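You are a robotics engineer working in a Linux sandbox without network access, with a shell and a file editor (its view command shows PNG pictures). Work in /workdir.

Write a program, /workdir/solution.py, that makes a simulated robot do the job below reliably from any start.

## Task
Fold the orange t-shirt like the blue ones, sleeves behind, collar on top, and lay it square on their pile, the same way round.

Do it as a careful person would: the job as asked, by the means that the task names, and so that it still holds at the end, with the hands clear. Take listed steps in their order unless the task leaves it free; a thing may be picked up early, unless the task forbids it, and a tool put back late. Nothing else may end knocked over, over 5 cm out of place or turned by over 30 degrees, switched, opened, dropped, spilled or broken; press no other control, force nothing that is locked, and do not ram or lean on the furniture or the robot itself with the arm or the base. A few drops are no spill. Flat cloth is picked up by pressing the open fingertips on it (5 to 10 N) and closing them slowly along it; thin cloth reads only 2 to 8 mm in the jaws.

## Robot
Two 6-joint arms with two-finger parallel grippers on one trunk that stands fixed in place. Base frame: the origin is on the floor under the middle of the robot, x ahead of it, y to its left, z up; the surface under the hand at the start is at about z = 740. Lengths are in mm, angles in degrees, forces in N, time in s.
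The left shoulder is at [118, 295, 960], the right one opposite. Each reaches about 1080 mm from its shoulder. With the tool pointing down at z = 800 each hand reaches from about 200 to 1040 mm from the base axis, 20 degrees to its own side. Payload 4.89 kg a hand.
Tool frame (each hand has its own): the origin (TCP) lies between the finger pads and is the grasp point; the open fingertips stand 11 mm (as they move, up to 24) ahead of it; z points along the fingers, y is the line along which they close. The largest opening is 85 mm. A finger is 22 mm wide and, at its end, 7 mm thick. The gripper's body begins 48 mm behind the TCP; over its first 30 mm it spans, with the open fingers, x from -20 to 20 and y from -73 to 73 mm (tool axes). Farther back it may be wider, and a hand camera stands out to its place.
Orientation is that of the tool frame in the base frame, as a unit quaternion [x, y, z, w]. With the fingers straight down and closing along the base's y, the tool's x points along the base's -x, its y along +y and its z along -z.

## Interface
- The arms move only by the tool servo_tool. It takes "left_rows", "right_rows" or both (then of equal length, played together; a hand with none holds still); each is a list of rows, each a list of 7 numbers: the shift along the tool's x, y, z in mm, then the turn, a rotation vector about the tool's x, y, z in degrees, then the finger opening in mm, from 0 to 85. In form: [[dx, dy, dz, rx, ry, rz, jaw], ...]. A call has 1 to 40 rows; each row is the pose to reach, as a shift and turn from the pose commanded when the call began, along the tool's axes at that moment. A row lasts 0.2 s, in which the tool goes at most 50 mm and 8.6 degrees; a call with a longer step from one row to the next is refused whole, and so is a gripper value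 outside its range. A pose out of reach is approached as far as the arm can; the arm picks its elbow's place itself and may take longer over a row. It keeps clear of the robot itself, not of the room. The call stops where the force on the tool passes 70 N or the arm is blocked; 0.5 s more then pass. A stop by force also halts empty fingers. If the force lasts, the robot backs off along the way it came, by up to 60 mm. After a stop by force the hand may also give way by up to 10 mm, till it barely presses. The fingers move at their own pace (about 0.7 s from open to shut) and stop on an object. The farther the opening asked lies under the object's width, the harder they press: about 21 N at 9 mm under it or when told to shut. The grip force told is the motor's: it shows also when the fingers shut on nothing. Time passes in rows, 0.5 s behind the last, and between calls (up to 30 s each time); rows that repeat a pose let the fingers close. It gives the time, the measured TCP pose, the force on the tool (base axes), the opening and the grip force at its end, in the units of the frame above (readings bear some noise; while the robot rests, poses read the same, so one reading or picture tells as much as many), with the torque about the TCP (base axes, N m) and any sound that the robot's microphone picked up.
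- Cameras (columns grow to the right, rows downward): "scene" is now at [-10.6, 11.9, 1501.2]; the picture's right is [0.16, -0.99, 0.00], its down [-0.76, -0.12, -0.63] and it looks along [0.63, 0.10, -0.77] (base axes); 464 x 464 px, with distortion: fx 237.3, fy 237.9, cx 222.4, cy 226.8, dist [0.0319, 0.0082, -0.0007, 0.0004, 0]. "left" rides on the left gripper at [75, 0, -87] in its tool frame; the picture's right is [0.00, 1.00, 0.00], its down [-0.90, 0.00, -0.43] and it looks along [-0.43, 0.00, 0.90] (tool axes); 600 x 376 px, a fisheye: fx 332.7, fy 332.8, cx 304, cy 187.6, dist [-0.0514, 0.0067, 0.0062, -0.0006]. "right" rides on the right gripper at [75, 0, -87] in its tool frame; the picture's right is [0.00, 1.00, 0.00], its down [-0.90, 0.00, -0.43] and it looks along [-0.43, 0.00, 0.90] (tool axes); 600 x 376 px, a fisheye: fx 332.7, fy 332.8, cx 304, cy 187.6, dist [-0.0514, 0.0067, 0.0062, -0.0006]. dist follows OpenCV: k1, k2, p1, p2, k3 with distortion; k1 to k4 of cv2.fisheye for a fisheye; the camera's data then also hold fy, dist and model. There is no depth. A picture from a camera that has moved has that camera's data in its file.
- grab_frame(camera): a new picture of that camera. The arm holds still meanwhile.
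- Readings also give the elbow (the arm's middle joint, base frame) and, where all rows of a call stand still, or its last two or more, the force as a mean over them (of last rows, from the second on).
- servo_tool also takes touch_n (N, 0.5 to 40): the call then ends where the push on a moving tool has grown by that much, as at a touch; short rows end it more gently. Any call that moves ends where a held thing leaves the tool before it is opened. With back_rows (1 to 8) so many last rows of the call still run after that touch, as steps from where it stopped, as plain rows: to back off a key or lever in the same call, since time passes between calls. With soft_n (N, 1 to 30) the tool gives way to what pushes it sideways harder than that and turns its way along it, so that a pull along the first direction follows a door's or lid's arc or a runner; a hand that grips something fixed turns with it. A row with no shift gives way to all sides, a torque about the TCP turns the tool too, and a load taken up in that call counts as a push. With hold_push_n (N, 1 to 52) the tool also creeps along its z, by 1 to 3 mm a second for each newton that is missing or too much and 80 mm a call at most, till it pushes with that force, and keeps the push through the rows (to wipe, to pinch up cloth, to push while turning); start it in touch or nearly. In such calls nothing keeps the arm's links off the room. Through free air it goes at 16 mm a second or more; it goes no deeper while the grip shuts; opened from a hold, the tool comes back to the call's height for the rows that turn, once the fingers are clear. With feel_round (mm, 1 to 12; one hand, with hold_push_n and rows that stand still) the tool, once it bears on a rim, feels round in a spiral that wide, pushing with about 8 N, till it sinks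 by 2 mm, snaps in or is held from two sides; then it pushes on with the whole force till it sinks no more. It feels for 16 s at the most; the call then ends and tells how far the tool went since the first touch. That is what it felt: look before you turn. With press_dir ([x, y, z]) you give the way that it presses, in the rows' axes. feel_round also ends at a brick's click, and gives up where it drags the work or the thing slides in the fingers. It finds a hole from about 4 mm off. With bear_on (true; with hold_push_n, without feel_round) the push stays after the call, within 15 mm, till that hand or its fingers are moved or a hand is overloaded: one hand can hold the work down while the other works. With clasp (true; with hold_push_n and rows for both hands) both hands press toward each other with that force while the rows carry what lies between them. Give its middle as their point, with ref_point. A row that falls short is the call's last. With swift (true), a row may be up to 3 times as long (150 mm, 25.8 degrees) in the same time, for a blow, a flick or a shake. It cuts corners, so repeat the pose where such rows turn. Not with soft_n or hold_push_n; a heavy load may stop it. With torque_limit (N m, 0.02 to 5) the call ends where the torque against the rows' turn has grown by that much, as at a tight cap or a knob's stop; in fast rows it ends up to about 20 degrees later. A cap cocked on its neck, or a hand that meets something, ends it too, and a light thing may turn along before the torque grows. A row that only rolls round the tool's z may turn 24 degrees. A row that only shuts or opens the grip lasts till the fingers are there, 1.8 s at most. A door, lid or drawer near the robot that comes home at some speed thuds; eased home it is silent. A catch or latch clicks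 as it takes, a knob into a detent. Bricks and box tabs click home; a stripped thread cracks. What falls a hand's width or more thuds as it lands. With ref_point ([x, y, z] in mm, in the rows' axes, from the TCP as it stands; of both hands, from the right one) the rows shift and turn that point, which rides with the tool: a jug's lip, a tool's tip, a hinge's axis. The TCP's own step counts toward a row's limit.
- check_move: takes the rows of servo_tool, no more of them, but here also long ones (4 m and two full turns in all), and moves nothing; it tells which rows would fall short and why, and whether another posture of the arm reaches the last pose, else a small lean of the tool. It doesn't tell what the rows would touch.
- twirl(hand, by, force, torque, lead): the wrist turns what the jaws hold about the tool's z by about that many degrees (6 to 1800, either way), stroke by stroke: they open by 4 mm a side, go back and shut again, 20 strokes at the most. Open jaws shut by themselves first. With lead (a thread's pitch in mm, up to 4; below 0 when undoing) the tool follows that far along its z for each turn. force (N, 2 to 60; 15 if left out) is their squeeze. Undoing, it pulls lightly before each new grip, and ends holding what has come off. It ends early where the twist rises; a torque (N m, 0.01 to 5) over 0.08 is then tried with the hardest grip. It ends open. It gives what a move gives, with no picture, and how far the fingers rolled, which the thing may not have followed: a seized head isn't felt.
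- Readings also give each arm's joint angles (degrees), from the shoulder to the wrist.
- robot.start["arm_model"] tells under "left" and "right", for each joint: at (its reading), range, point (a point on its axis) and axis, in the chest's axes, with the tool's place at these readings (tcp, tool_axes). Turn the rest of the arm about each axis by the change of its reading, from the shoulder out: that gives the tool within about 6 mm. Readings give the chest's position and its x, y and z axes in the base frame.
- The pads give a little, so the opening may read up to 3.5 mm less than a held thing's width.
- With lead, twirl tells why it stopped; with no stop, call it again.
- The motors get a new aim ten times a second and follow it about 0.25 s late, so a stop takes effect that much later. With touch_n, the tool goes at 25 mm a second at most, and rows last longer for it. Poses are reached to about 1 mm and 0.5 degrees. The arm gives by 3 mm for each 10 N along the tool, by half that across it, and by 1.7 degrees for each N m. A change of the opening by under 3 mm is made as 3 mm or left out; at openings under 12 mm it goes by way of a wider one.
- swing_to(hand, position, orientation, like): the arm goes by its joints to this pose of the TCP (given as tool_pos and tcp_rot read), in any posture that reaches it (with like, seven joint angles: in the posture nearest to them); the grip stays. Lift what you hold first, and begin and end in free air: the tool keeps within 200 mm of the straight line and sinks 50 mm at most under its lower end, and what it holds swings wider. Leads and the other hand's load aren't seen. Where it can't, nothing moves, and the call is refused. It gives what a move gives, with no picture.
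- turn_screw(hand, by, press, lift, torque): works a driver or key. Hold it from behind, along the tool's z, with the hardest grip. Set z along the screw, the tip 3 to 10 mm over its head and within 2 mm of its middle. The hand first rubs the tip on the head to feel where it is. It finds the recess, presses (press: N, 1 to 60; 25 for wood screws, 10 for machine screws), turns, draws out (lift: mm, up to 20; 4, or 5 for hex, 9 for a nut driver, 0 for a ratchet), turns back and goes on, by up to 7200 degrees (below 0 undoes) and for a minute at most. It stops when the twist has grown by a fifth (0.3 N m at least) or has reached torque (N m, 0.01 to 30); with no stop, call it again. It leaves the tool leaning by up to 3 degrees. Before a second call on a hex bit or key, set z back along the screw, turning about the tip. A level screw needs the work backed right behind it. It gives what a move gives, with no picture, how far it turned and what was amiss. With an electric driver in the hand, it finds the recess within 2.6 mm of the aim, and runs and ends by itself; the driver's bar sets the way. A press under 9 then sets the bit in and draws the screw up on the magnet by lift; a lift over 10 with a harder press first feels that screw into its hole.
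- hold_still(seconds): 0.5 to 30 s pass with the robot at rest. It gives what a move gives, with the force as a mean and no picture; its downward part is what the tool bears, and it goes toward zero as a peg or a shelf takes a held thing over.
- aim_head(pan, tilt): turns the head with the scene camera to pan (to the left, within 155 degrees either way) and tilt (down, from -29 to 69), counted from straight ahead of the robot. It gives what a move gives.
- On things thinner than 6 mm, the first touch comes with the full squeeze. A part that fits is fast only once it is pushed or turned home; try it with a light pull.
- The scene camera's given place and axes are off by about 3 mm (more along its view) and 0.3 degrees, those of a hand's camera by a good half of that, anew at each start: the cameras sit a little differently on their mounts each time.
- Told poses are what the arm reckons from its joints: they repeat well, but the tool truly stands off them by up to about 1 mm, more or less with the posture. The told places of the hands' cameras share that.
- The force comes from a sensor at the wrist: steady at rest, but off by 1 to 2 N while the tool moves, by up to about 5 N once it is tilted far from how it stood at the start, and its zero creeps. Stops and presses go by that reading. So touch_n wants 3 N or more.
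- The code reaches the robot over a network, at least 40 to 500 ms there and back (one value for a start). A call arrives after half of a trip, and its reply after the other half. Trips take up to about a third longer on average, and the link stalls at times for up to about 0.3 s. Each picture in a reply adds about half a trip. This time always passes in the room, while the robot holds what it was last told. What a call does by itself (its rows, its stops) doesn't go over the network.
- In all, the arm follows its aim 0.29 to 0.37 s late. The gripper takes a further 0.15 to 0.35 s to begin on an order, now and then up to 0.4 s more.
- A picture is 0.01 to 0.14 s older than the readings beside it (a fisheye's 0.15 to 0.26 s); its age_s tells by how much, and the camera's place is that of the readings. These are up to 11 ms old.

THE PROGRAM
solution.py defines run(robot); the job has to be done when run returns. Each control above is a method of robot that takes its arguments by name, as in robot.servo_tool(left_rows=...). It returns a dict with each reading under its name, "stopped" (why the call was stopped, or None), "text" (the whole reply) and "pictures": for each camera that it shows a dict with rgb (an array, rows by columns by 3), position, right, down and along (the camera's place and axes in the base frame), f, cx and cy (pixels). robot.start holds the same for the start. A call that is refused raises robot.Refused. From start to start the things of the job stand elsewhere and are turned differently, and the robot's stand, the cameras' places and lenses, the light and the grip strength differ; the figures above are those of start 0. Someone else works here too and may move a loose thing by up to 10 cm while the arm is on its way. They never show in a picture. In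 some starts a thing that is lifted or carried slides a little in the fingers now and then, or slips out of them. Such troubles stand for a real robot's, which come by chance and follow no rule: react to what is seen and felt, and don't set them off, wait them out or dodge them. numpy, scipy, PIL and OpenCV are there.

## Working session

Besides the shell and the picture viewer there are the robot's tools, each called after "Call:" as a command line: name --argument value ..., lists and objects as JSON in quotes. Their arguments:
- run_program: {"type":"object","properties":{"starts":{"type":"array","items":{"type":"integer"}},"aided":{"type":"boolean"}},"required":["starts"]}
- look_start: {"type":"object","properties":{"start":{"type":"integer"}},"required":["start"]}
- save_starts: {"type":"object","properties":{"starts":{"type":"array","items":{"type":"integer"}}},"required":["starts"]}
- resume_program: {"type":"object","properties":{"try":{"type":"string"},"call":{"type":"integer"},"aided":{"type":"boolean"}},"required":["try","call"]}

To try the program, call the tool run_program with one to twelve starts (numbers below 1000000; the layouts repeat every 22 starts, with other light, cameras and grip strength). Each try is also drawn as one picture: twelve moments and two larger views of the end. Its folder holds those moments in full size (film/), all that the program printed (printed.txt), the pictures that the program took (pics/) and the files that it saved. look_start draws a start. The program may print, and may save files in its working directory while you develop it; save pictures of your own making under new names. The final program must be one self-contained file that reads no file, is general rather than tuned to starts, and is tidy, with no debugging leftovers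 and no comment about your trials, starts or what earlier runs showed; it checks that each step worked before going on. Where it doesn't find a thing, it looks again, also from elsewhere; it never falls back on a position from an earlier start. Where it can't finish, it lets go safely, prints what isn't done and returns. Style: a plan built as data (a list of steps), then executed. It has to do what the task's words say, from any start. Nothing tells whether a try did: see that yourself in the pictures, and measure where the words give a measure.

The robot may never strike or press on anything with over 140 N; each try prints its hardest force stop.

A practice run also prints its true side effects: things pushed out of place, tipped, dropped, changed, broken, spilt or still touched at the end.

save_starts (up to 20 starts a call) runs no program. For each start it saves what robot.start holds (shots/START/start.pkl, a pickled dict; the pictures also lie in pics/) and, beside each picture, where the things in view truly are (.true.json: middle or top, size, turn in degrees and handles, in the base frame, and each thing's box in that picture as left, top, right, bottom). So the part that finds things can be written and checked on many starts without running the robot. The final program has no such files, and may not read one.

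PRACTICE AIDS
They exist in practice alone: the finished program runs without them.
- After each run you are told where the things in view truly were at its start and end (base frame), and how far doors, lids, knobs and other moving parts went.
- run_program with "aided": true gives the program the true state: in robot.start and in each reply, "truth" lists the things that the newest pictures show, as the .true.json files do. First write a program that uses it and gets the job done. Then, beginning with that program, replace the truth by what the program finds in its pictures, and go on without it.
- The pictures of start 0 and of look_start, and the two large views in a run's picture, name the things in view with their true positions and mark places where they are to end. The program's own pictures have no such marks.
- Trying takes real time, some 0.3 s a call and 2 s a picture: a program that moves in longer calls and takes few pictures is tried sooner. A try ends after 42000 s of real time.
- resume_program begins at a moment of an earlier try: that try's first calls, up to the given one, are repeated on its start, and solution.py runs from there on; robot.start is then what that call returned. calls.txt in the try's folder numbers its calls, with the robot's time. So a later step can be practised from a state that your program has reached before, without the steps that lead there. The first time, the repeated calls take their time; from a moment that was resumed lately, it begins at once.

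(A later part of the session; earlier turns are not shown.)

Call:
run_program --starts '[0,1,2,3,5,8,12,18,19,21,29,38]' --aided true

```text
start 0: the program ran to its end; ended at 138 s after 65 calls; force stops 0; side effects: none; picture: runs/011_start0/film.png
truly, at the start (base frame, mm): orange t-shirt middle [573.0, 126.0, 770.0], its own corners (two of the hem, then the upper outer ends) [[492.0, 127.0, 742.0], [569.0, 96.0, 745.0], [582.0, 40.0, 741.0], [497.0, 199.0, 741.0]], the middle of its top edge [675.0, 127.0, 749.0], 18% lying open; folded blue t-shirt middle [569.0, -215.0, 771.0], turned -65.0 degrees; folded blue t-shirt middle [577.0, -207.0, 750.0], turned -68.0 degrees
truly, at the end (base frame, mm): orange t-shirt middle [617.0, 137.0, 747.0], its own corners (two of the hem, then the upper outer ends) [[862.0, 129.0, 750.0], [861.0, 65.0, 756.0], [524.0, 198.0, 748.0], [519.0, 142.0, 763.0]], the middle of its top edge [400.0, 171.0, 742.0], 51% lying open; folded blue t-shirt middle [570.0, -216.0, 771.0], turned -65.0 degrees; folded blue t-shirt middle [577.0, -207.0, 750.0], turned -68.0 degrees
Setback (fold the other side and its sleeve in): a move stopped short: stopped in row 16 (right hand): the arm was blocked (forearm on something outside); the commanded pose is now the measured one.
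Not done: open the shirt out; lay it flat, face down; fold one side and its sleeve in; fold the other side and its sleeve in; fold it in half; lay it on the pile, collar on top

start 1: the program ran to its end; ended at 167 s after 83 calls; force stops 0; side effects: none; picture: runs/011_start1/film.png
truly, at the start (base frame, mm): orange t-shirt middle [494.0, -121.0, 770.0], its own corners (two of the hem, then the upper outer ends) [[416.0, -103.0, 742.0], [484.0, -150.0, 745.0], [485.0, -207.0, 741.0], [436.0, -34.0, 741.0]], the middle of its top edge [594.0, -143.0, 749.0], 18% lying open; folded blue t-shirt middle [487.0, -505.0, 771.0], turned -94.0 degrees; folded blue t-shirt middle [496.0, -506.0, 750.0], turned -97.0 degrees
truly, at the end (base frame, mm): orange t-shirt middle [512.0, 3.0, 746.0], its own corners (two of the hem, then the upper outer ends) [[788.0, 131.0, 742.0], [721.0, -205.0, 750.0], [331.0, -197.0, 741.0], [444.0, 222.0, 747.0]], the middle of its top edge [331.0, 15.0, 742.0], 85% lying open
Setback (open the shirt out): the collar does not lie open yet.
Setback (open the shirt out): the collar does not lie open yet.
Setback (lay it flat, face down): the shirt does not lie flat.
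Setback (lay it flat, face down): the shirt does not lie flat.
Setback (lay it flat, face down): the shoulders do not lie open.
Not done: open the shirt out; lay it flat, face down; fold one side and its sleeve in; fold the other side and its sleeve in; fold it in half; lay it on the pile, collar on top

start 2: the program ran to its end; ended at 240 s after 90 calls; force stops 0; side effects: none; picture: runs/011_start2/film.png
truly, at the start (base frame, mm): orange t-shirt middle [803.0, -32.0, 770.0], its own corners (two of the hem, then the upper outer ends) [[737.0, 14.0, 742.0], [782.0, -55.0, 745.0], [762.0, -108.0, 741.0], [781.0, 71.0, 741.0]], the middle of its top edge [887.0, -89.0, 749.0], 18% lying open; folded blue t-shirt middle [790.0, -470.0, 771.0], turned -65.0 degrees; folded blue t-shirt middle [798.0, -462.0, 750.0], turned -67.0 degrees
truly, at the end (base frame, mm): orange t-shirt middle [775.0, -471.0, 801.0], its own corners (two of the hem, then the upper outer ends) [[847.0, -393.0, 794.0], [890.0, -501.0, 783.0], [767.0, -467.0, 798.0], [795.0, -487.0, 789.0]], the middle of its top edge [858.0, -434.0, 784.0], 23% lying open; folded blue t-shirt middle [790.0, -470.0, 771.0], turned -65.0 degrees; folded blue t-shirt middle [798.0, -462.0, 750.0], turned -67.0 degrees

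start 3: the program ran to its end; ended at 187 s after 97 calls; force stops 0; side effects: none; picture: runs/011_start3/film.png
truly, at the start (base frame, mm): orange t-shirt middle [765.0, -45.0, 770.0], its own corners (two of the hem, then the upper outer ends) [[690.0, -17.0, 742.0], [751.0, -72.0, 745.0], [745.0, -129.0, 741.0], [719.0, 50.0, 741.0]], the middle of its top edge [861.0, -79.0, 749.0], 18% lying open; folded blue t-shirt middle [768.0, -370.0, 771.0], turned -60.0 degrees; folded blue t-shirt middle [774.0, -361.0, 750.0], turned -62.0 degrees
truly, at the end (base frame, mm): orange t-shirt middle [804.0, -399.0, 785.0], its own corners (two of the hem, then the upper outer ends) [[865.0, -306.0, 782.0], [927.0, -433.0, 751.0], [880.0, -377.0, 793.0], [847.0, -411.0, 787.0]], the middle of its top edge [884.0, -340.0, 757.0], 28% lying open; folded blue t-shirt middle [755.0, -375.0, 771.0], turned -61.0 degrees; folded blue t-shirt middle [762.0, -366.0, 750.0], turned -63.0 degrees
Setback (lay it on the pile, collar on top): a move stopped short: a hand fell short of its pose.
Not done: open the shirt out; lay it flat, face down; fold one side and its sleeve in; fold the other side and its sleeve in; fold it in half; lay it on the pile, collar on top

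start 5: the program ran to its end; ended at 144 s after 76 calls; force stops 0; side effects: none; picture: runs/011_start5/film.png
truly, at the start (base frame, mm): orange t-shirt middle [439.0, 38.0, 770.0], its own corners (two of the hem, then the upper outer ends) [[359.0, 49.0, 742.0], [431.0, 8.0, 745.0], [437.0, -49.0, 741.0], [373.0, 120.0, 741.0]], the middle of its top edge [540.0, 25.0, 749.0], 18% lying open; folded blue t-shirt middle [366.0, -359.0, 771.0], turned -75.0 degrees; folded blue t-shirt middle [376.0, -346.0, 750.0], turned -77.0 degrees
truly, at the end (base frame, mm): orange t-shirt middle [687.0, 22.0, 746.0], its own corners (two of the hem, then the upper outer ends) [[457.0, 180.0, 749.0], [471.0, -165.0, 747.0], [807.0, -237.0, 743.0], [798.0, 292.0, 747.0]], the middle of its top edge [703.0, 20.0, 748.0], 73% lying open
Setback (open the shirt out): the collar does not lie open yet.
Setback (open the shirt out): the collar does not lie open yet.
Setback (open the shirt out): the collar does not lie open yet.
Setback (open the shirt out): the collar does not lie open yet.
Not done: open the shirt out; lay it flat, face down; fold one side and its sleeve in; fold the other side and its sleeve in; fold it in half; lay it on the pile, collar on top

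start 8: the program ran to its end; ended at 166 s after 55 calls; force stops 0; side effects: none; picture: runs/011_start8/film.png
truly, at the start (base frame, mm): orange t-shirt middle [434.0, -236.0, 770.0], its own corners (two of the hem, then the upper outer ends) [[354.0, -245.0, 742.0], [434.0, -267.0, 745.0], [454.0, -320.0, 741.0], [350.0, -173.0, 741.0]], the middle of its top edge [535.0, -223.0, 749.0], 18% lying open; folded blue t-shirt middle [428.0, -498.0, 771.0], turned -92.0 degrees; folded blue t-shirt middle [437.0, -497.0, 750.0], turned -95.0 degrees
truly, at the end (base frame, mm): orange t-shirt middle [496.0, -33.0, 744.0], its own corners (two of the hem, then the upper outer ends) [[669.0, -276.0, 744.0], [322.0, -290.0, 742.0], [233.0, 83.0, 748.0], [732.0, 75.0, 743.0]], the middle of its top edge [480.0, 125.0, 742.0], 90% lying open
Setback (lay it flat, face down): the shirt does not lie flat.
Setback (lay it flat, face down): the shirt does not lie flat.
Setback (lay it flat, face down): the shoulders do not lie open.
Not done: open the shirt out; lay it flat, face down; fold one side and its sleeve in; fold the other side and its sleeve in; fold it in half; lay it on the pile, collar on top

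start 12: the program ran to its end; ended at 264 s after 134 calls; force stops 0; side effects: none; picture: runs/011_start12/film.png
truly, at the start (base frame, mm): orange t-shirt middle [476.0, -96.0, 770.0], its own corners (two of the hem, then the upper outer ends) [[406.0, -55.0, 742.0], [457.0, -121.0, 745.0], [440.0, -175.0, 741.0], [447.0, 5.0, 741.0]], the middle of its top edge [564.0, -147.0, 749.0], 18% lying open; folded blue t-shirt middle [597.0, -414.0, 771.0], turned -98.0 degrees; folded blue t-shirt middle [607.0, -418.0, 750.0], turned -101.0 degrees
truly, at the end (base frame, mm): orange t-shirt middle [593.0, -410.0, 797.0], its own corners (two of the hem, then the upper outer ends) [[686.0, -393.0, 792.0], [679.0, -471.0, 786.0], [649.0, -366.0, 817.0], [602.0, -459.0, 798.0]], the middle of its top edge [716.0, -439.0, 780.0], 26% lying open; folded blue t-shirt middle [596.0, -413.0, 771.0], turned -97.0 degrees; folded blue t-shirt middle [606.0, -417.0, 750.0], turned -100.0 degrees
Setback (lay it flat, face down): the shirt does not lie flat.
Setback (lay it flat, face down): the shirt does not lie flat.
Setback (lay it flat, face down): the shoulders do not lie open.

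start 18: the program ran to its end; ended at 248 s after 107 calls; force stops 0; side effects: none; picture: runs/011_start18/film.png
truly, at the start (base frame, mm): orange t-shirt middle [811.0, 129.0, 770.0], its own corners (two of the hem, then the upper outer ends) [[742.0, 171.0, 742.0], [791.0, 104.0, 745.0], [774.0, 50.0, 741.0], [783.0, 230.0, 741.0]], the middle of its top edge [898.0, 76.0, 749.0], 18% lying open; folded blue t-shirt middle [826.0, -300.0, 771.0], turned -63.0 degrees; folded blue t-shirt middle [832.0, -292.0, 750.0], turned -65.0 degrees
truly, at the end (base frame, mm): orange t-shirt middle [816.0, -315.0, 795.0], its own corners (two of the hem, then the upper outer ends) [[886.0, -235.0, 808.0], [951.0, -333.0, 786.0], [858.0, -285.0, 807.0], [850.0, -335.0, 793.0]], the middle of its top edge [916.0, -260.0, 789.0], 27% lying open; folded blue t-shirt middle [826.0, -300.0, 771.0], turned -63.0 degrees; folded blue t-shirt middle [832.0, -292.0, 750.0], turned -65.0 degrees
Setback (open the shirt out): the collar does not lie open yet.

start 19: the program ran to its end; ended at 230 s after 96 calls; force stops 0; side effects: none; picture: runs/011_start19/film.png
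truly, at the start (base frame, mm): orange t-shirt middle [634.0, -26.0, 770.0], its own corners (two of the hem, then the upper outer ends) [[562.0, 8.0, 742.0], [618.0, -52.0, 745.0], [607.0, -108.0, 741.0], [596.0, 71.0, 741.0]], the middle of its top edge [727.0, -68.0, 749.0], 18% lying open; folded blue t-shirt middle [630.0, -305.0, 771.0], turned -62.0 degrees; folded blue t-shirt middle [637.0, -296.0, 750.0], turned -65.0 degrees
truly, at the end (base frame, mm): orange t-shirt middle [659.0, 178.0, 744.0], its own corners (two of the hem, then the upper outer ends) [[825.0, -72.0, 754.0], [480.0, -72.0, 747.0], [401.0, 291.0, 741.0], [879.0, 283.0, 741.0]], the middle of its top edge [655.0, 361.0, 742.0], 91% lying open
Setback (lay it flat, face down): the shirt does not lie flat.
Setback (lay it flat, face down): the shirt does not lie flat.
Setback (lay it flat, face down): the shoulders do not lie open.
Setback (lay it flat, face down): the shirt does not lie flat.
Setback (lay it flat, face down): the shirt does not lie flat.
Setback (lay it flat, face down): the shoulders do not lie open.
Not done: open the shirt out; lay it flat, face down; fold one side and its sleeve in; fold the other side and its sleeve in; fold it in half; lay it on the pile, collar on top

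start 21: the program ran to its end; ended at 233 s after 108 calls; force stops 0; side effects: none; picture: runs/011_start21/film.png
truly, at the start (base frame, mm): orange t-shirt middle [606.0, -41.0, 770.0], its own corners (two of the hem, then the upper outer ends) [[535.0, -4.0, 742.0], [589.0, -67.0, 745.0], [576.0, -122.0, 741.0], [572.0, 58.0, 741.0]], the middle of its top edge [698.0, -87.0, 749.0], 18% lying open; folded blue t-shirt middle [617.0, -291.0, 771.0], turned -104.0 degrees; folded blue t-shirt middle [627.0, -293.0, 750.0], turned -107.0 degrees
truly, at the end (base frame, mm): orange t-shirt middle [611.0, -304.0, 794.0], its own corners (two of the hem, then the upper outer ends) [[716.0, -308.0, 792.0], [694.0, -359.0, 788.0], [660.0, -275.0, 798.0], [623.0, -342.0, 794.0]], the middle of its top edge [729.0, -342.0, 779.0], 28% lying open; folded blue t-shirt middle [617.0, -291.0, 771.0], turned -104.0 degrees; folded blue t-shirt middle [626.0, -293.0, 750.0], turned -106.0 degrees
Setback (open the shirt out): the collar does not lie open yet.

start 29: the program ran to its end; ended at 170 s after 84 calls; force stops 0; side effects: none; picture: runs/011_start29/film.png
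truly, at the start (base frame, mm): orange t-shirt middle [529.0, 73.0, 770.0], its own corners (two of the hem, then the upper outer ends) [[449.0, 63.0, 742.0], [529.0, 42.0, 745.0], [549.0, -11.0, 741.0], [445.0, 136.0, 741.0]], the middle of its top edge [630.0, 87.0, 749.0], 18% lying open; folded blue t-shirt middle [483.0, -269.0, 771.0], turned -96.0 degrees; folded blue t-shirt middle [492.0, -272.0, 750.0], turned -99.0 degrees
truly, at the end (base frame, mm): orange t-shirt middle [719.0, 62.0, 747.0], its own corners (two of the hem, then the upper outer ends) [[518.0, 250.0, 742.0], [807.0, 340.0, 750.0], [653.0, 13.0, 755.0], [577.0, -106.0, 754.0]], the middle of its top edge [831.0, -144.0, 749.0], 65% lying open
Setback (open the shirt out): a move stopped short: stopped in row 6 (right hand): the held thing left the tool; the commanded pose is now the measured one.
Setback (open the shirt out): a move stopped short: stopped in row 2 (left hand): the held thing left the tool; the commanded pose is now the measured one.
Setback (open the shirt out): the collar does not lie open yet.
Setback (open the shirt out): the collar does not lie open yet.
Not done: open the shirt out; lay it flat, face down; fold one side and its sleeve in; fold the other side and its sleeve in; fold it in half; lay it on the pile, collar on top

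start 38: the program ran to its end; ended at 234 s after 106 calls; force stops 0; side effects: none; picture: runs/011_start38/film.png
truly, at the start (base frame, mm): orange t-shirt middle [614.0, 14.0, 770.0], its own corners (two of the hem, then the upper outer ends) [[535.0, 27.0, 742.0], [606.0, -15.0, 745.0], [611.0, -72.0, 741.0], [551.0, 98.0, 741.0]], the middle of its top edge [715.0, -1.0, 749.0], 18% lying open; folded blue t-shirt middle [615.0, -304.0, 771.0], turned -77.0 degrees; folded blue t-shirt middle [625.0, -291.0, 750.0], turned -79.0 degrees
truly, at the end (base frame, mm): orange t-shirt middle [632.0, -301.0, 798.0], its own corners (two of the hem, then the upper outer ends) [[725.0, -232.0, 772.0], [737.0, -341.0, 782.0], [731.0, -279.0, 791.0], [682.0, -274.0, 805.0]], the middle of its top edge [725.0, -329.0, 798.0], 24% lying open; folded blue t-shirt middle [611.0, -305.0, 771.0], turned -76.0 degrees; folded blue t-shirt middle [622.0, -292.0, 750.0], turned -79.0 degrees
Setback (lay it on the pile, collar on top): the shirt has not kept its shape.
```

```bash
cd /workdir && ls && ls dev && cat dev/v8.txt && wc -l dev/*.py && ls -d */ | head -50
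```

```text
dev
old
pics
runs
shots
solution.py
start0
a_base.py
b_see.py
c_shirt.py
cam.py
d_move.py
dbg.py
dry.sh
dryall.sh
e1.py
e2.py
e3.py
e4.py
e5.py
e6.py
e_work.py
f_jobs.py
fake.py
g_plan.py
lib.py
m1.py
m2.py
mk.py
replay.sh
sheet.py
sub.py
tables.pkl
v6.txt
v7.txt
v8.txt
xlib.py
zoom.py
{0:{}, 1:dict(inset=(22,4),span=64,hin=14), 2:dict(bite=44), 3:dict(at=190,inset=(16,6),lean=(40,40),hin=16), 5:dict(at=170,skew=0,inset=(22,4),hin=14,lean=(10,30)),
8:dict(at=190,skew=0,trail=25,span=80), 12:dict(at=200,inset=(22,8),hin=14,span=60,flean=50), 18:dict(inset=(16,4),hin=16), 19:dict(trail=25,inset=(16,6),hin=16,span=64,taut=-3,flean=50),
21:dict(skew=24,inset=(28,6),hin=12,span=68,drag=20), 29:dict(at=190,skew=24,inset=(16,6),hin=16,span=64,taut=3,lean=(55,45)), 38:dict(one=1,bite=40,inset=(16,6),hin=16,drag=30)}
   213 dev/a_base.py
   241 dev/b_see.py
    79 dev/c_shirt.py
    28 dev/cam.py
   185 dev/d_move.py
    85 dev/dbg.py
    18 dev/e1.py
    51 dev/e2.py
    38 dev/e3.py
   131 dev/e4.py
     7 dev/e5.py
   112 dev/e6.py
   184 dev/e_work.py
    99 dev/f_jobs.py
   106 dev/fake.py
   384 dev/g_plan.py
    14 dev/lib.py
    13 dev/m1.py
    13 dev/m2.py
     5 dev/mk.py
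    11 dev/sheet.py
     2 dev/sub.py
    52 dev/xlib.py
    20 dev/zoom.py
  2091 total
dev/
old/
pics/
runs/
shots/
start0/
```

```bash
cd /workdir && cat dev/a_base.py dev/c_shirt.py dev/dbg.py
```

```text
from collections import namedtuple
from contextlib import suppress
from functools import partial
from itertools import combinations, product

import cv2
import numpy as np
from scipy import ndimage, optimize
from scipy.spatial import cKDTree
from scipy.spatial.transform import Rotation

HANDS = ("left", "right")
OTHER = {"left": "right", "right": "left"}


class Setback(Exception):
    """A step did not work, but it can be tried again."""


class Spoilt(Setback):
    """The shirt has lost its shape and has to be opened out anew."""


def unit(v):
    v = np.asarray(v, float)
    return v / (np.linalg.norm(v, axis=-1, keepdims=True) + 1e-9)


def heading(v):
    return float(np.degrees(np.arctan2(v[1], v[0])))


def direction(degrees):
    return np.array([np.cos(np.radians(degrees)), np.sin(np.radians(degrees))])


def left_of(v):
    return np.array([-v[1], v[0]])


def wrap(degrees, period=360.0):
    return (degrees + period / 2) % period - period / 2


# ---------------------------------------------------------------- arms
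# A pose is [x, y, z, yaw, lean x, lean y, jaw]. Its place is that of the shut
# fingertips; the lean (degrees) is the way that the fingers point off the vertical.

TIP = 24.0
UPPER_ARM, FOREARM, WRIST_SIDE, WRIST_LINK, HAND_LENGTH = 425.0, 392.0, 134.0, 100.0, 242.0
FINGERS_DOWN = Rotation.from_quat([0, 1, 0, 0])


def pose(xy, z, yaw=0.0, lean=(0.0, 0.0), jaw=0.0):
    return np.array([xy[0], xy[1], z, yaw, lean[0], lean[1], jaw], float)


def changed(p, xy=None, z=None, yaw=None, lean=None, jaw=None):
    p = np.array(p, float)
    for where, value in ((slice(0, 2), xy), (2, z), (3, yaw), (slice(4, 6), lean), (6, jaw)):
        if value is not None:
            p[where] = value
    return p


def raised(p, by):
    return changed(p, z=p[2] + by)


def turn_of(p):
    p = np.asarray(p, float)
    zero = np.zeros_like(p[..., 3])
    lean = Rotation.from_rotvec(np.stack([p[..., 5], -p[..., 4], zero], -1), degrees=True)
    return lean * Rotation.from_rotvec(np.stack([zero, zero, p[..., 3]], -1), degrees=True) * FINGERS_DOWN


def tip_drop(p):
    """How far the lowest edge of the fingertips lies under the pose's place."""
    axes = turn_of(p).as_matrix()
    ahead = np.interp(p[6], [0, 15, 30, 45, 60, 85], [24.2, 24.5, 23.7, 22.0, 18.6, 11.0]) - TIP
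    return -ahead * axes[2, 2] + 11 * abs(axes[2, 0]) + (p[6] / 2 + 7) * abs(axes[2, 1])


class Arm:
    """The geometry of one arm, for planning."""

    def __init__(self, start, hand):
        self.side = 1.0 if hand == "left" else -1.0
        self.base = np.array(start["arm_model"][hand]["point"][0]) + start["chest position"]

    def solve(self, poses):
        """Spare reach (mm; under 0 is out of reach) and balls that cover the links, the fingertips last."""
        poses = np.atleast_2d(poses)
        axes = turn_of(poses).as_matrix()
        tx, ty, tz = axes[:, :, 0], axes[:, :, 1], axes[:, :, 2]
        tcp = poses[:, :3] - TIP * tz
        wrist = tcp - HAND_LENGTH * tz
        d = wrist - self.base
        radius = np.maximum(np.hypot(d[:, 0], d[:, 1]), WRIST_SIDE + 1)
        pan = np.arctan2(d[:, 1], d[:, 0]) + self.side * np.arcsin(WRIST_SIDE / radius)
        out = np.stack([np.cos(pan), np.sin(pan), 0 * pan], -1)
        across = np.stack([-np.sin(pan), np.cos(pan), 0 * pan], -1)
        link = np.cross(tz, across)
        bend = np.linalg.norm(link, axis=1)
        link /= bend[:, None] + 1e-9
        knuckle = wrist - WRIST_LINK * link
        u, v = ((knuckle - self.base) * out).sum(1), knuckle[:, 2] - self.base[2]
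        span = np.hypot(u, v)
        roll = np.degrees(np.arctan2((np.cross(link, tx) * tz).sum(1), -(link * tx).sum(1)))
        rough = poses[:, 3] - np.degrees(pan)
        roll = rough + wrap(roll - rough)
        spare = np.min([UPPER_ARM + FOREARM - 8 - span, span - 150, u - 60, (168 - abs(roll)) * 5, (bend - 0.4) * 500], 0)
        rise = np.arctan2(v, u) + np.arccos(np.clip((span**2 + UPPER_ARM**2 - FOREARM**2) / (2 * span * UPPER_ARM), -1, 1))
        elbow = self.base + UPPER_ARM * (out * np.cos(rise)[:, None] + np.outer(np.sin(rise), [0, 0, 1]))
        inward, spread = -self.side * across, poses[:, 6:] / 2 + 4
        chains = [(self.base + 138 * inward, elbow + 138 * inward, 6, 66),
                  (elbow, knuckle - 127 * inward, 8, 52),
                  (knuckle - 140 * inward, knuckle, 4, 48),
                  (knuckle - 20 * link, wrist, 4, 48),
                  (wrist - 20 * tz, tcp - 105 * tz, 5, 45),
                  (tcp - 87 * tz + 40 * tx, tcp - 87 * tz + 68 * tx, 2, 26),
                  (tcp - 62 * tz - 46 * ty, tcp - 62 * tz + 46 * ty, 4, 24),
                  (tcp - 28 * tz - ty * (spread + 12), tcp - 28 * tz + ty * (spread + 12), 2, 21),
                  (tcp - ty * spread, tcp + ty * spread, 2, 18)]
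        centres = np.stack([a + (b - a) * s for a, b, n, _ in chains for s in np.linspace(0, 1, n)], 1)
        return spare, centres, np.array([r for _, _, n, r in chains for _ in range(n)], float)

    def outward(self, poses):
        return unit(np.asarray(poses)[..., :2] - self.base[:2])

    def facing(self, poses):
        """About the heading of the arm at these poses."""
        x, y = (poses[:, :2] - self.base[:2]).T
        return np.degrees(np.arctan2(y, x) + self.side * np.arcsin(WRIST_SIDE / np.maximum(np.hypot(x, y), 200)))


class Hands:
    """Moves the hands through poses given in the base frame."""

    def __init__(self, robot):
        self.robot, self.reading = robot, robot.start
        self.arm = {h: Arm(robot.start, h) for h in HANDS}
        self.at, self.aim = {}, {}
        for h in HANDS:
            self.take_reading(h, 0.0, 0.0 if self.reading[h + "_gripper_force"] > 3 else min(self.width(h), 85.0))

    def measured(self, hand):
        return np.array(self.reading[hand + "_tool_pos"], float), Rotation.from_quat(self.reading[hand + "_tcp_rot"])

    def width(self, hand):
        return self.reading[hand + "_width"]

    def force(self, hand):
        return np.array(self.reading[hand + "_wrist_force"], float)

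    def take_reading(self, hand, near_yaw, jaw):
        tcp, turn = self.aim[hand] = self.measured(hand)
        z = turn.apply([0, 0, 1])
        p = pose(tcp + TIP * z, tcp[2] + TIP * z[2], 0, unit(z[:2]) * np.degrees(np.arccos(min(-z[2], 1))), jaw)
        yaw = -(turn_of(p).inv() * turn).as_rotvec(degrees=True)[2]
        self.at[hand] = changed(p, yaw=near_yaw + wrap(yaw - near_yaw))

    def rows_through(self, paths, pace):
        """The paths cut into rows of at most `pace` mm, the hands keeping step."""
        rows = {h: [self.at[h]] for h in paths}
        count = max(len(path) for path in paths.values())
        for i, step in enumerate(np.broadcast_to(pace, count)):
            legs = {h: (rows[h][-1], path[min(i, len(path) - 1)]) for h, path in paths.items()}
            turn_step = 22.0 if np.max(pace) > 45 else 7.5
            n = max(max(np.linalg.norm((b - a)[:3]) / step, np.linalg.norm((b - a)[3:6]) / turn_step) for a, b in legs.values())
            n = max(1, int(np.ceil(n - 1e-6)))
            while any(np.degrees((t[:-1].inv() * t[1:]).magnitude().max()) > 1.1 * turn_step
                      for t in (turn_of(np.linspace(a, b, n + 1)) for a, b in legs.values())):
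                n += 1
            for h, (a, b) in legs.items():
                rows[h] += list(np.linspace(a, b, n + 1)[1:])
        return {h: np.array(r[1:]) for h, r in rows.items()}

    def follow(self, paths, pace=45.0, **options):
        """Plays the paths; returns why the robot stopped short, or None."""
        rows = self.rows_through(paths, pace)
        if np.max(pace) > 45:
            options["swift"] = True
        for first in range(0, len(next(iter(rows.values()))), 40):
            part = {h: r[first:first + 40] for h, r in rows.items()}
            call = {}
            for h, r in part.items():
                turns = turn_of(r)
                tcps = r[:, :3] - TIP * turns.apply([0, 0, 1])
                back = self.aim[h][1].inv()
                call[h + "_rows"] = np.column_stack([back.apply(tcps - self.aim[h][0]), (back * turns).as_rotvec(degrees=True),
                                                     np.clip(r[:, 6], 0, 85)]).round(3).tolist()
            self.reading = self.robot.servo_tool(**call, **options)
            if not all([self.settle(h, r) for h, r in part.items()]):
                return self.reading["stopped"] or "a hand fell short of its pose"
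        return None

    def settle(self, hand, rows):
        """Keeps track of the commanded pose, from which the next rows count; tells whether it was reached."""
        tcp, turn = self.measured(hand)
        wanted_turn = turn_of(rows[-1])
        wanted = rows[-1, :3] - TIP * wanted_turn.apply([0, 0, 1])
        if self.reading["stopped"] or np.linalg.norm(tcp - wanted) > 15:
            nearest = rows[np.argmin(np.linalg.norm(rows[:, :3] - tcp - TIP * turn.apply([0, 0, 1]), axis=1)
                                     + np.degrees((turn_of(rows).inv() * turn).magnitude()))]
            self.take_reading(hand, nearest[3], nearest[6])
            return False
        trust = 0.6 if np.linalg.norm(self.force(hand)) < 2.5 else 0.0
        slip = Rotation.from_rotvec(trust * (wanted_turn.inv() * turn).as_rotvec())
        self.at[hand], self.aim[hand] = rows[-1].copy(), (wanted + trust * (tcp - wanted), wanted_turn * slip)
        return True


# ---------------------------------------------------------------- the shirt's shape
# The left half of a t-shirt's outline as (ahead, left), counted from the top of the collar.

NECK, COLLAR, SHOULDER, SEAM, UPPER_SLEEVE, SLEEVE_TIP, CUFF, ARMPIT, HEM = HALF_SHIRT = np.array(
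    [(-10, 0), (0, 56), (-16, 75), (-47, 148), (-80, 205), (-130, 263), (-215, 207), (-206, 173), (-478, 171)], float)
MIRROR = np.array([1.0, -1.0])
WHOLE_SHIRT = np.vstack([HALF_SHIRT, HALF_SHIRT[::-1] * MIRROR])


def match_stretch(border, stretch):
    """Where a stretch of the pattern best fits an outline: the misfit (mm) and the pattern's frame."""
    pattern, ring = resample(stretch, 6.0) @ [1, 1j], border @ [1, 1j]
    best = (np.inf, None)
    for pull in (0.9, 0.93, 0.96, 1.0, 1.04):
        runs = ring[(np.arange(len(ring))[:, None] + np.round(np.arange(len(pattern)) * 3 * pull).astype(int)) % len(ring)]
        a, b = pattern - pattern.mean(), runs - runs.mean(1, keepdims=True)
        turns = np.exp(1j * np.angle(b @ a.conj()))
        misfits = np.sqrt(np.mean(abs(b - turns[:, None] * a) ** 2, axis=1))
        i = np.argmin(misfits)
        if misfits[i] < best[0]:
            origin = runs[i].mean() - turns[i] * pattern.mean()
            best = (misfits[i], Frame((origin.real, origin.imag), (turns[i].real, turns[i].imag)))
    return best


def find_shoulder(border):
    """The collar with one spread shoulder and sleeve: misfit, the pattern's frame, and the side (1 is left)."""
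    stretch = np.array([COLLAR * MIRROR, NECK, COLLAR, SHOULDER, SEAM, UPPER_SLEEVE, SLEEVE_TIP, 0.3 * SLEEVE_TIP + 0.7 * CUFF])
    return min((match_stretch(border, stretch) + (1,), match_stretch(border, stretch[::-1] * MIRROR) + (-1,)), key=lambda m: m[0])


def top_edge(left):
    return np.array([np.interp(abs(left), HALF_SHIRT[:6, 1], HALF_SHIRT[:6, 0]), left])


def inset(ahead):
    """How much narrower than the pile a side is folded, since it springs back, most at the hem."""
    return np.interp(ahead, (HEM[0], SLEEVE_TIP[0]), V["inset"])


def pattern(left=np.inf, right=np.inf):
    """The outline of the shirt with its sides folded in for these half widths."""
    ahead, across = resample(WHOLE_SHIRT, 2.0).T
    return np.column_stack([ahead, np.clip(across, inset(ahead) - right, left - inset(ahead))])


def fit_pattern(border, shape, ahead):
    """The frame that lays a shape over an outline, turned about as `ahead` tells."""
    shape, tree = resample(shape, 8.0), cKDTree(border)
    middle = shape.mean(0)

    def frame(v):
        about = Frame(border.mean(0) + v[:2], direction(heading(ahead) + v[2] / 4))
        return Frame(about.place(-middle), about.ahead)

    v = np.zeros(3)
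    for reach in (30.0, 6.0):
        v = optimize.least_squares(lambda v: tree.query(frame(v).place(shape))[0], v, loss="cauchy", f_scale=reach).x
    return frame(v)


def crossing(frame, border, axis, at, sign):
    """The outermost place where the border crosses the line at which that coordinate of the frame is `at`."""
    local = frame.local(border)
    return border[np.argmax(sign * local[:, 1 - axis] - 20 * np.maximum(abs(local[:, axis] - at) - 3, 0))]


def outermost(border, way):
    return border[np.argmax(border @ way)]


def nearest(border, place):
    return border[np.argmin(np.linalg.norm(border - place, axis=1))]


def filled(polygon):
    return cv2.fillPoly(np.zeros(MAP_SHAPE, np.uint8), [to_cell(polygon).round().astype(np.int32)], 1) > 0


import time as _time, pickle as _pickle
_T0 = _time.time(); _N = [0]; _CALLS = [0]; TRUTH = {}
class Spy:
    """Development wrapper: logs calls and keeps the pictures."""
    def __init__(s, robot):
        s._r = robot; s.start = dict(robot.start); s.Refused = robot.Refused
        s.start.setdefault("arm_model", {"left": {"point": [[60, 420, 0]]}, "right": {"point": [[60, -420, 0]]}})
        s._truth(robot.start, False)
    def _truth(s, r, show=True):
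        for t in (r.get("truth") or [])[::-1]:
            TRUTH["shirt" if "orange" in t["name"] else "pile"] = t
            if show and "orange" in t["name"]:
                print("     truth", np.array(t.get("own_corners", [])).astype(int).tolist(), t.get("neck"), t.get("lies_open"), t.get("top_z"), file=open("log.txt", "a"))
    def __getattr__(s, name):
        f = getattr(s._r, name)
        def g(**kw):
            r = f(**kw); _CALLS[0] += 1
            if name == "grab_frame":
                _pickle.dump((r["pictures"][kw["camera"]], r.get("truth")), open(f"f{_CALLS[0]:03d}.pkl", "wb"))
                print(f"#{_CALLS[0]} pic {kw['camera']}", file=open("log.txt", "a")); s._truth(r)
            elif "left_tool_pos" in r:
                n = max([len(v) for k, v in kw.items() if k.endswith("_rows") and k != "back_rows"] + [0])
                print(f"#{_CALLS[0]} {_time.time()-_T0:.0f}s t={r['t']:.1f} n={n}", *[f"{h[0]}{np.round(r[h+'_tool_pos']).astype(int).tolist()} F{r[h+'_wrist_force']} w{r[h+'_width']}".replace(", ", ",") for h in HANDS if h + "_rows" in kw], (r["stopped"] or "")[:110], *[x[:140] for x in r["text"].split("\n") if "reach" in x or "sound" in x], file=open("log.txt", "a"))
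            return r
        return g
def note(*a):
    print("  ", *a, file=open("log.txt", "a"))
def snap(view, name, pts=(), lines=(), mask=None):
    im = np.clip(view.rgb, 0, 255).astype(np.uint8).copy()
    m = view.orange if mask is None else mask
    for l in lines: cv2.polylines(im, [np.round(to_cell(np.array(l))).astype(np.int32)], False, (0, 200, 0), 1)
    for p in pts: cv2.circle(im, tuple(int(round(c)) for c in to_cell(p)), 3, (0, 0, 255), -1)
    if m.any():
        ys, xs = np.nonzero(m); c = ((xs.min() + xs.max()) / 2, (ys.min() + ys.max()) / 2)
        im = cv2.getRectSubPix(im, (420, 420), (round(c[0]) + 0.5, round(c[1]) + 0.5))
    cv2.putText(im, f"{_CALLS[0]} {name}", (4, 14), 0, 0.5, (0, 0, 160), 1)
    _N[0] += 1
    cv2.imwrite(f"s{_N[0]:03d}_{name}.png", im[:, :, ::-1])

def why_not(W, jobs):
    for h, (pinch, track) in jobs.items():
        c, p = W.plan_pinches({h: (pinch, track)})
        starts = [(0.0, W.at[h])] if pinch is None else list(W.ways_to_pinch(h, pinch))
        rooms = [W.room_for(h, W.leaning(h, np.vstack([q, path])))[0] for _, q in starts for _, path in W.ways_along(h, q, track, None)]
        note(h, "best room", max(rooms, key=min).round(), "track", np.array(track)[:, :4].round().tolist(), "at", W.at[h].round())
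_plan = Mover.plan_pinches
def _planned(W, jobs):
    r = _plan(W, jobs)
    if r[1] is None and WHY and not BUSY: BUSY.append(1); why_not(W, jobs); BUSY.pop()
    return r
Mover.plan_pinches = _planned
import os as _os
WHY = bool(_os.environ.get("WHY"))
_go = Mover.go
def _gone(W, paths, *a, **k):
    if W.margin(paths) < 0:
        rows = W.rows_through(paths, 40.0); n = len(next(iter(rows.values())))
        l, r = (W.room_for(h, np.vstack([W.at[h], rows.get(h, [W.at[h]] * n)])) for h in HANDS)
        note("NOROOM", l[0].round(), r[0].round(), least_gaps(l[1:], r[1:]).round())
    return _go(W, paths, *a, **k)
Mover.go = _gone
np.set_printoptions(linewidth=300, suppress=True)
_choose = Mover.choose
def _chosen(W, options):
    r = _choose(W, options)
    if r[1] is None and len(options) == 2 and WHY:
        K = {}
        for h in HANDS:
            P = W.leaning(h, np.array([p for _, p in options[h]])); room, c, rad = W.room_for(h, P.reshape(-1, 7))
            ok = room.reshape(len(P), -1).min(1) > 2; K[h] = (P[ok], c.reshape(len(P), -1, len(rad), 3)[ok], rad)
            note(h, ok.sum(), "of", len(P), sorted({tuple(p[1, 3:6].round().astype(int).tolist()) for p in P[ok]})[:30])
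        g = [(least_gaps((a, K["left"][2]), (b, K["right"][2])), p, q) for p, a in zip(*K["left"][:2]) for q, b in zip(*K["right"][:2])]
        if g: g = max(g, key=lambda x: x[0].min()); note("gaps", g[0].round(), g[1][1].round(), g[2][1].round())
    return r
Mover.choose = _chosen
BUSY = []
DEFAULT = dict(at=180, skew=12, trail=0, inset=(10, 4), flean=35, hin=20, arch=0.7, span=72, bite=36, taut=1, drag=5, lean=(10, 35), pace=[30, 40, 40, 20])
_travel = Mover.travel
def _travelled(W, goals):
    try: return _travel(W, goals)
    except Setback:
        P = {h: [g] for h, g in goals.items()}; rows = W.rows_through(P, 60.0); n = len(next(iter(rows.values())))
        l, r = (W.room_for(h, np.vstack([W.at[h], rows.get(h, [W.at[h]] * n)])) for h in HANDS)
        note("NOWAY", [W.at[h].round() for h in HANDS], {h: g.round() for h, g in goals.items()}, l[0].round(), r[0].round(), least_gaps(l[1:], r[1:]).round()); raise
Mover.travel = _travelled
```

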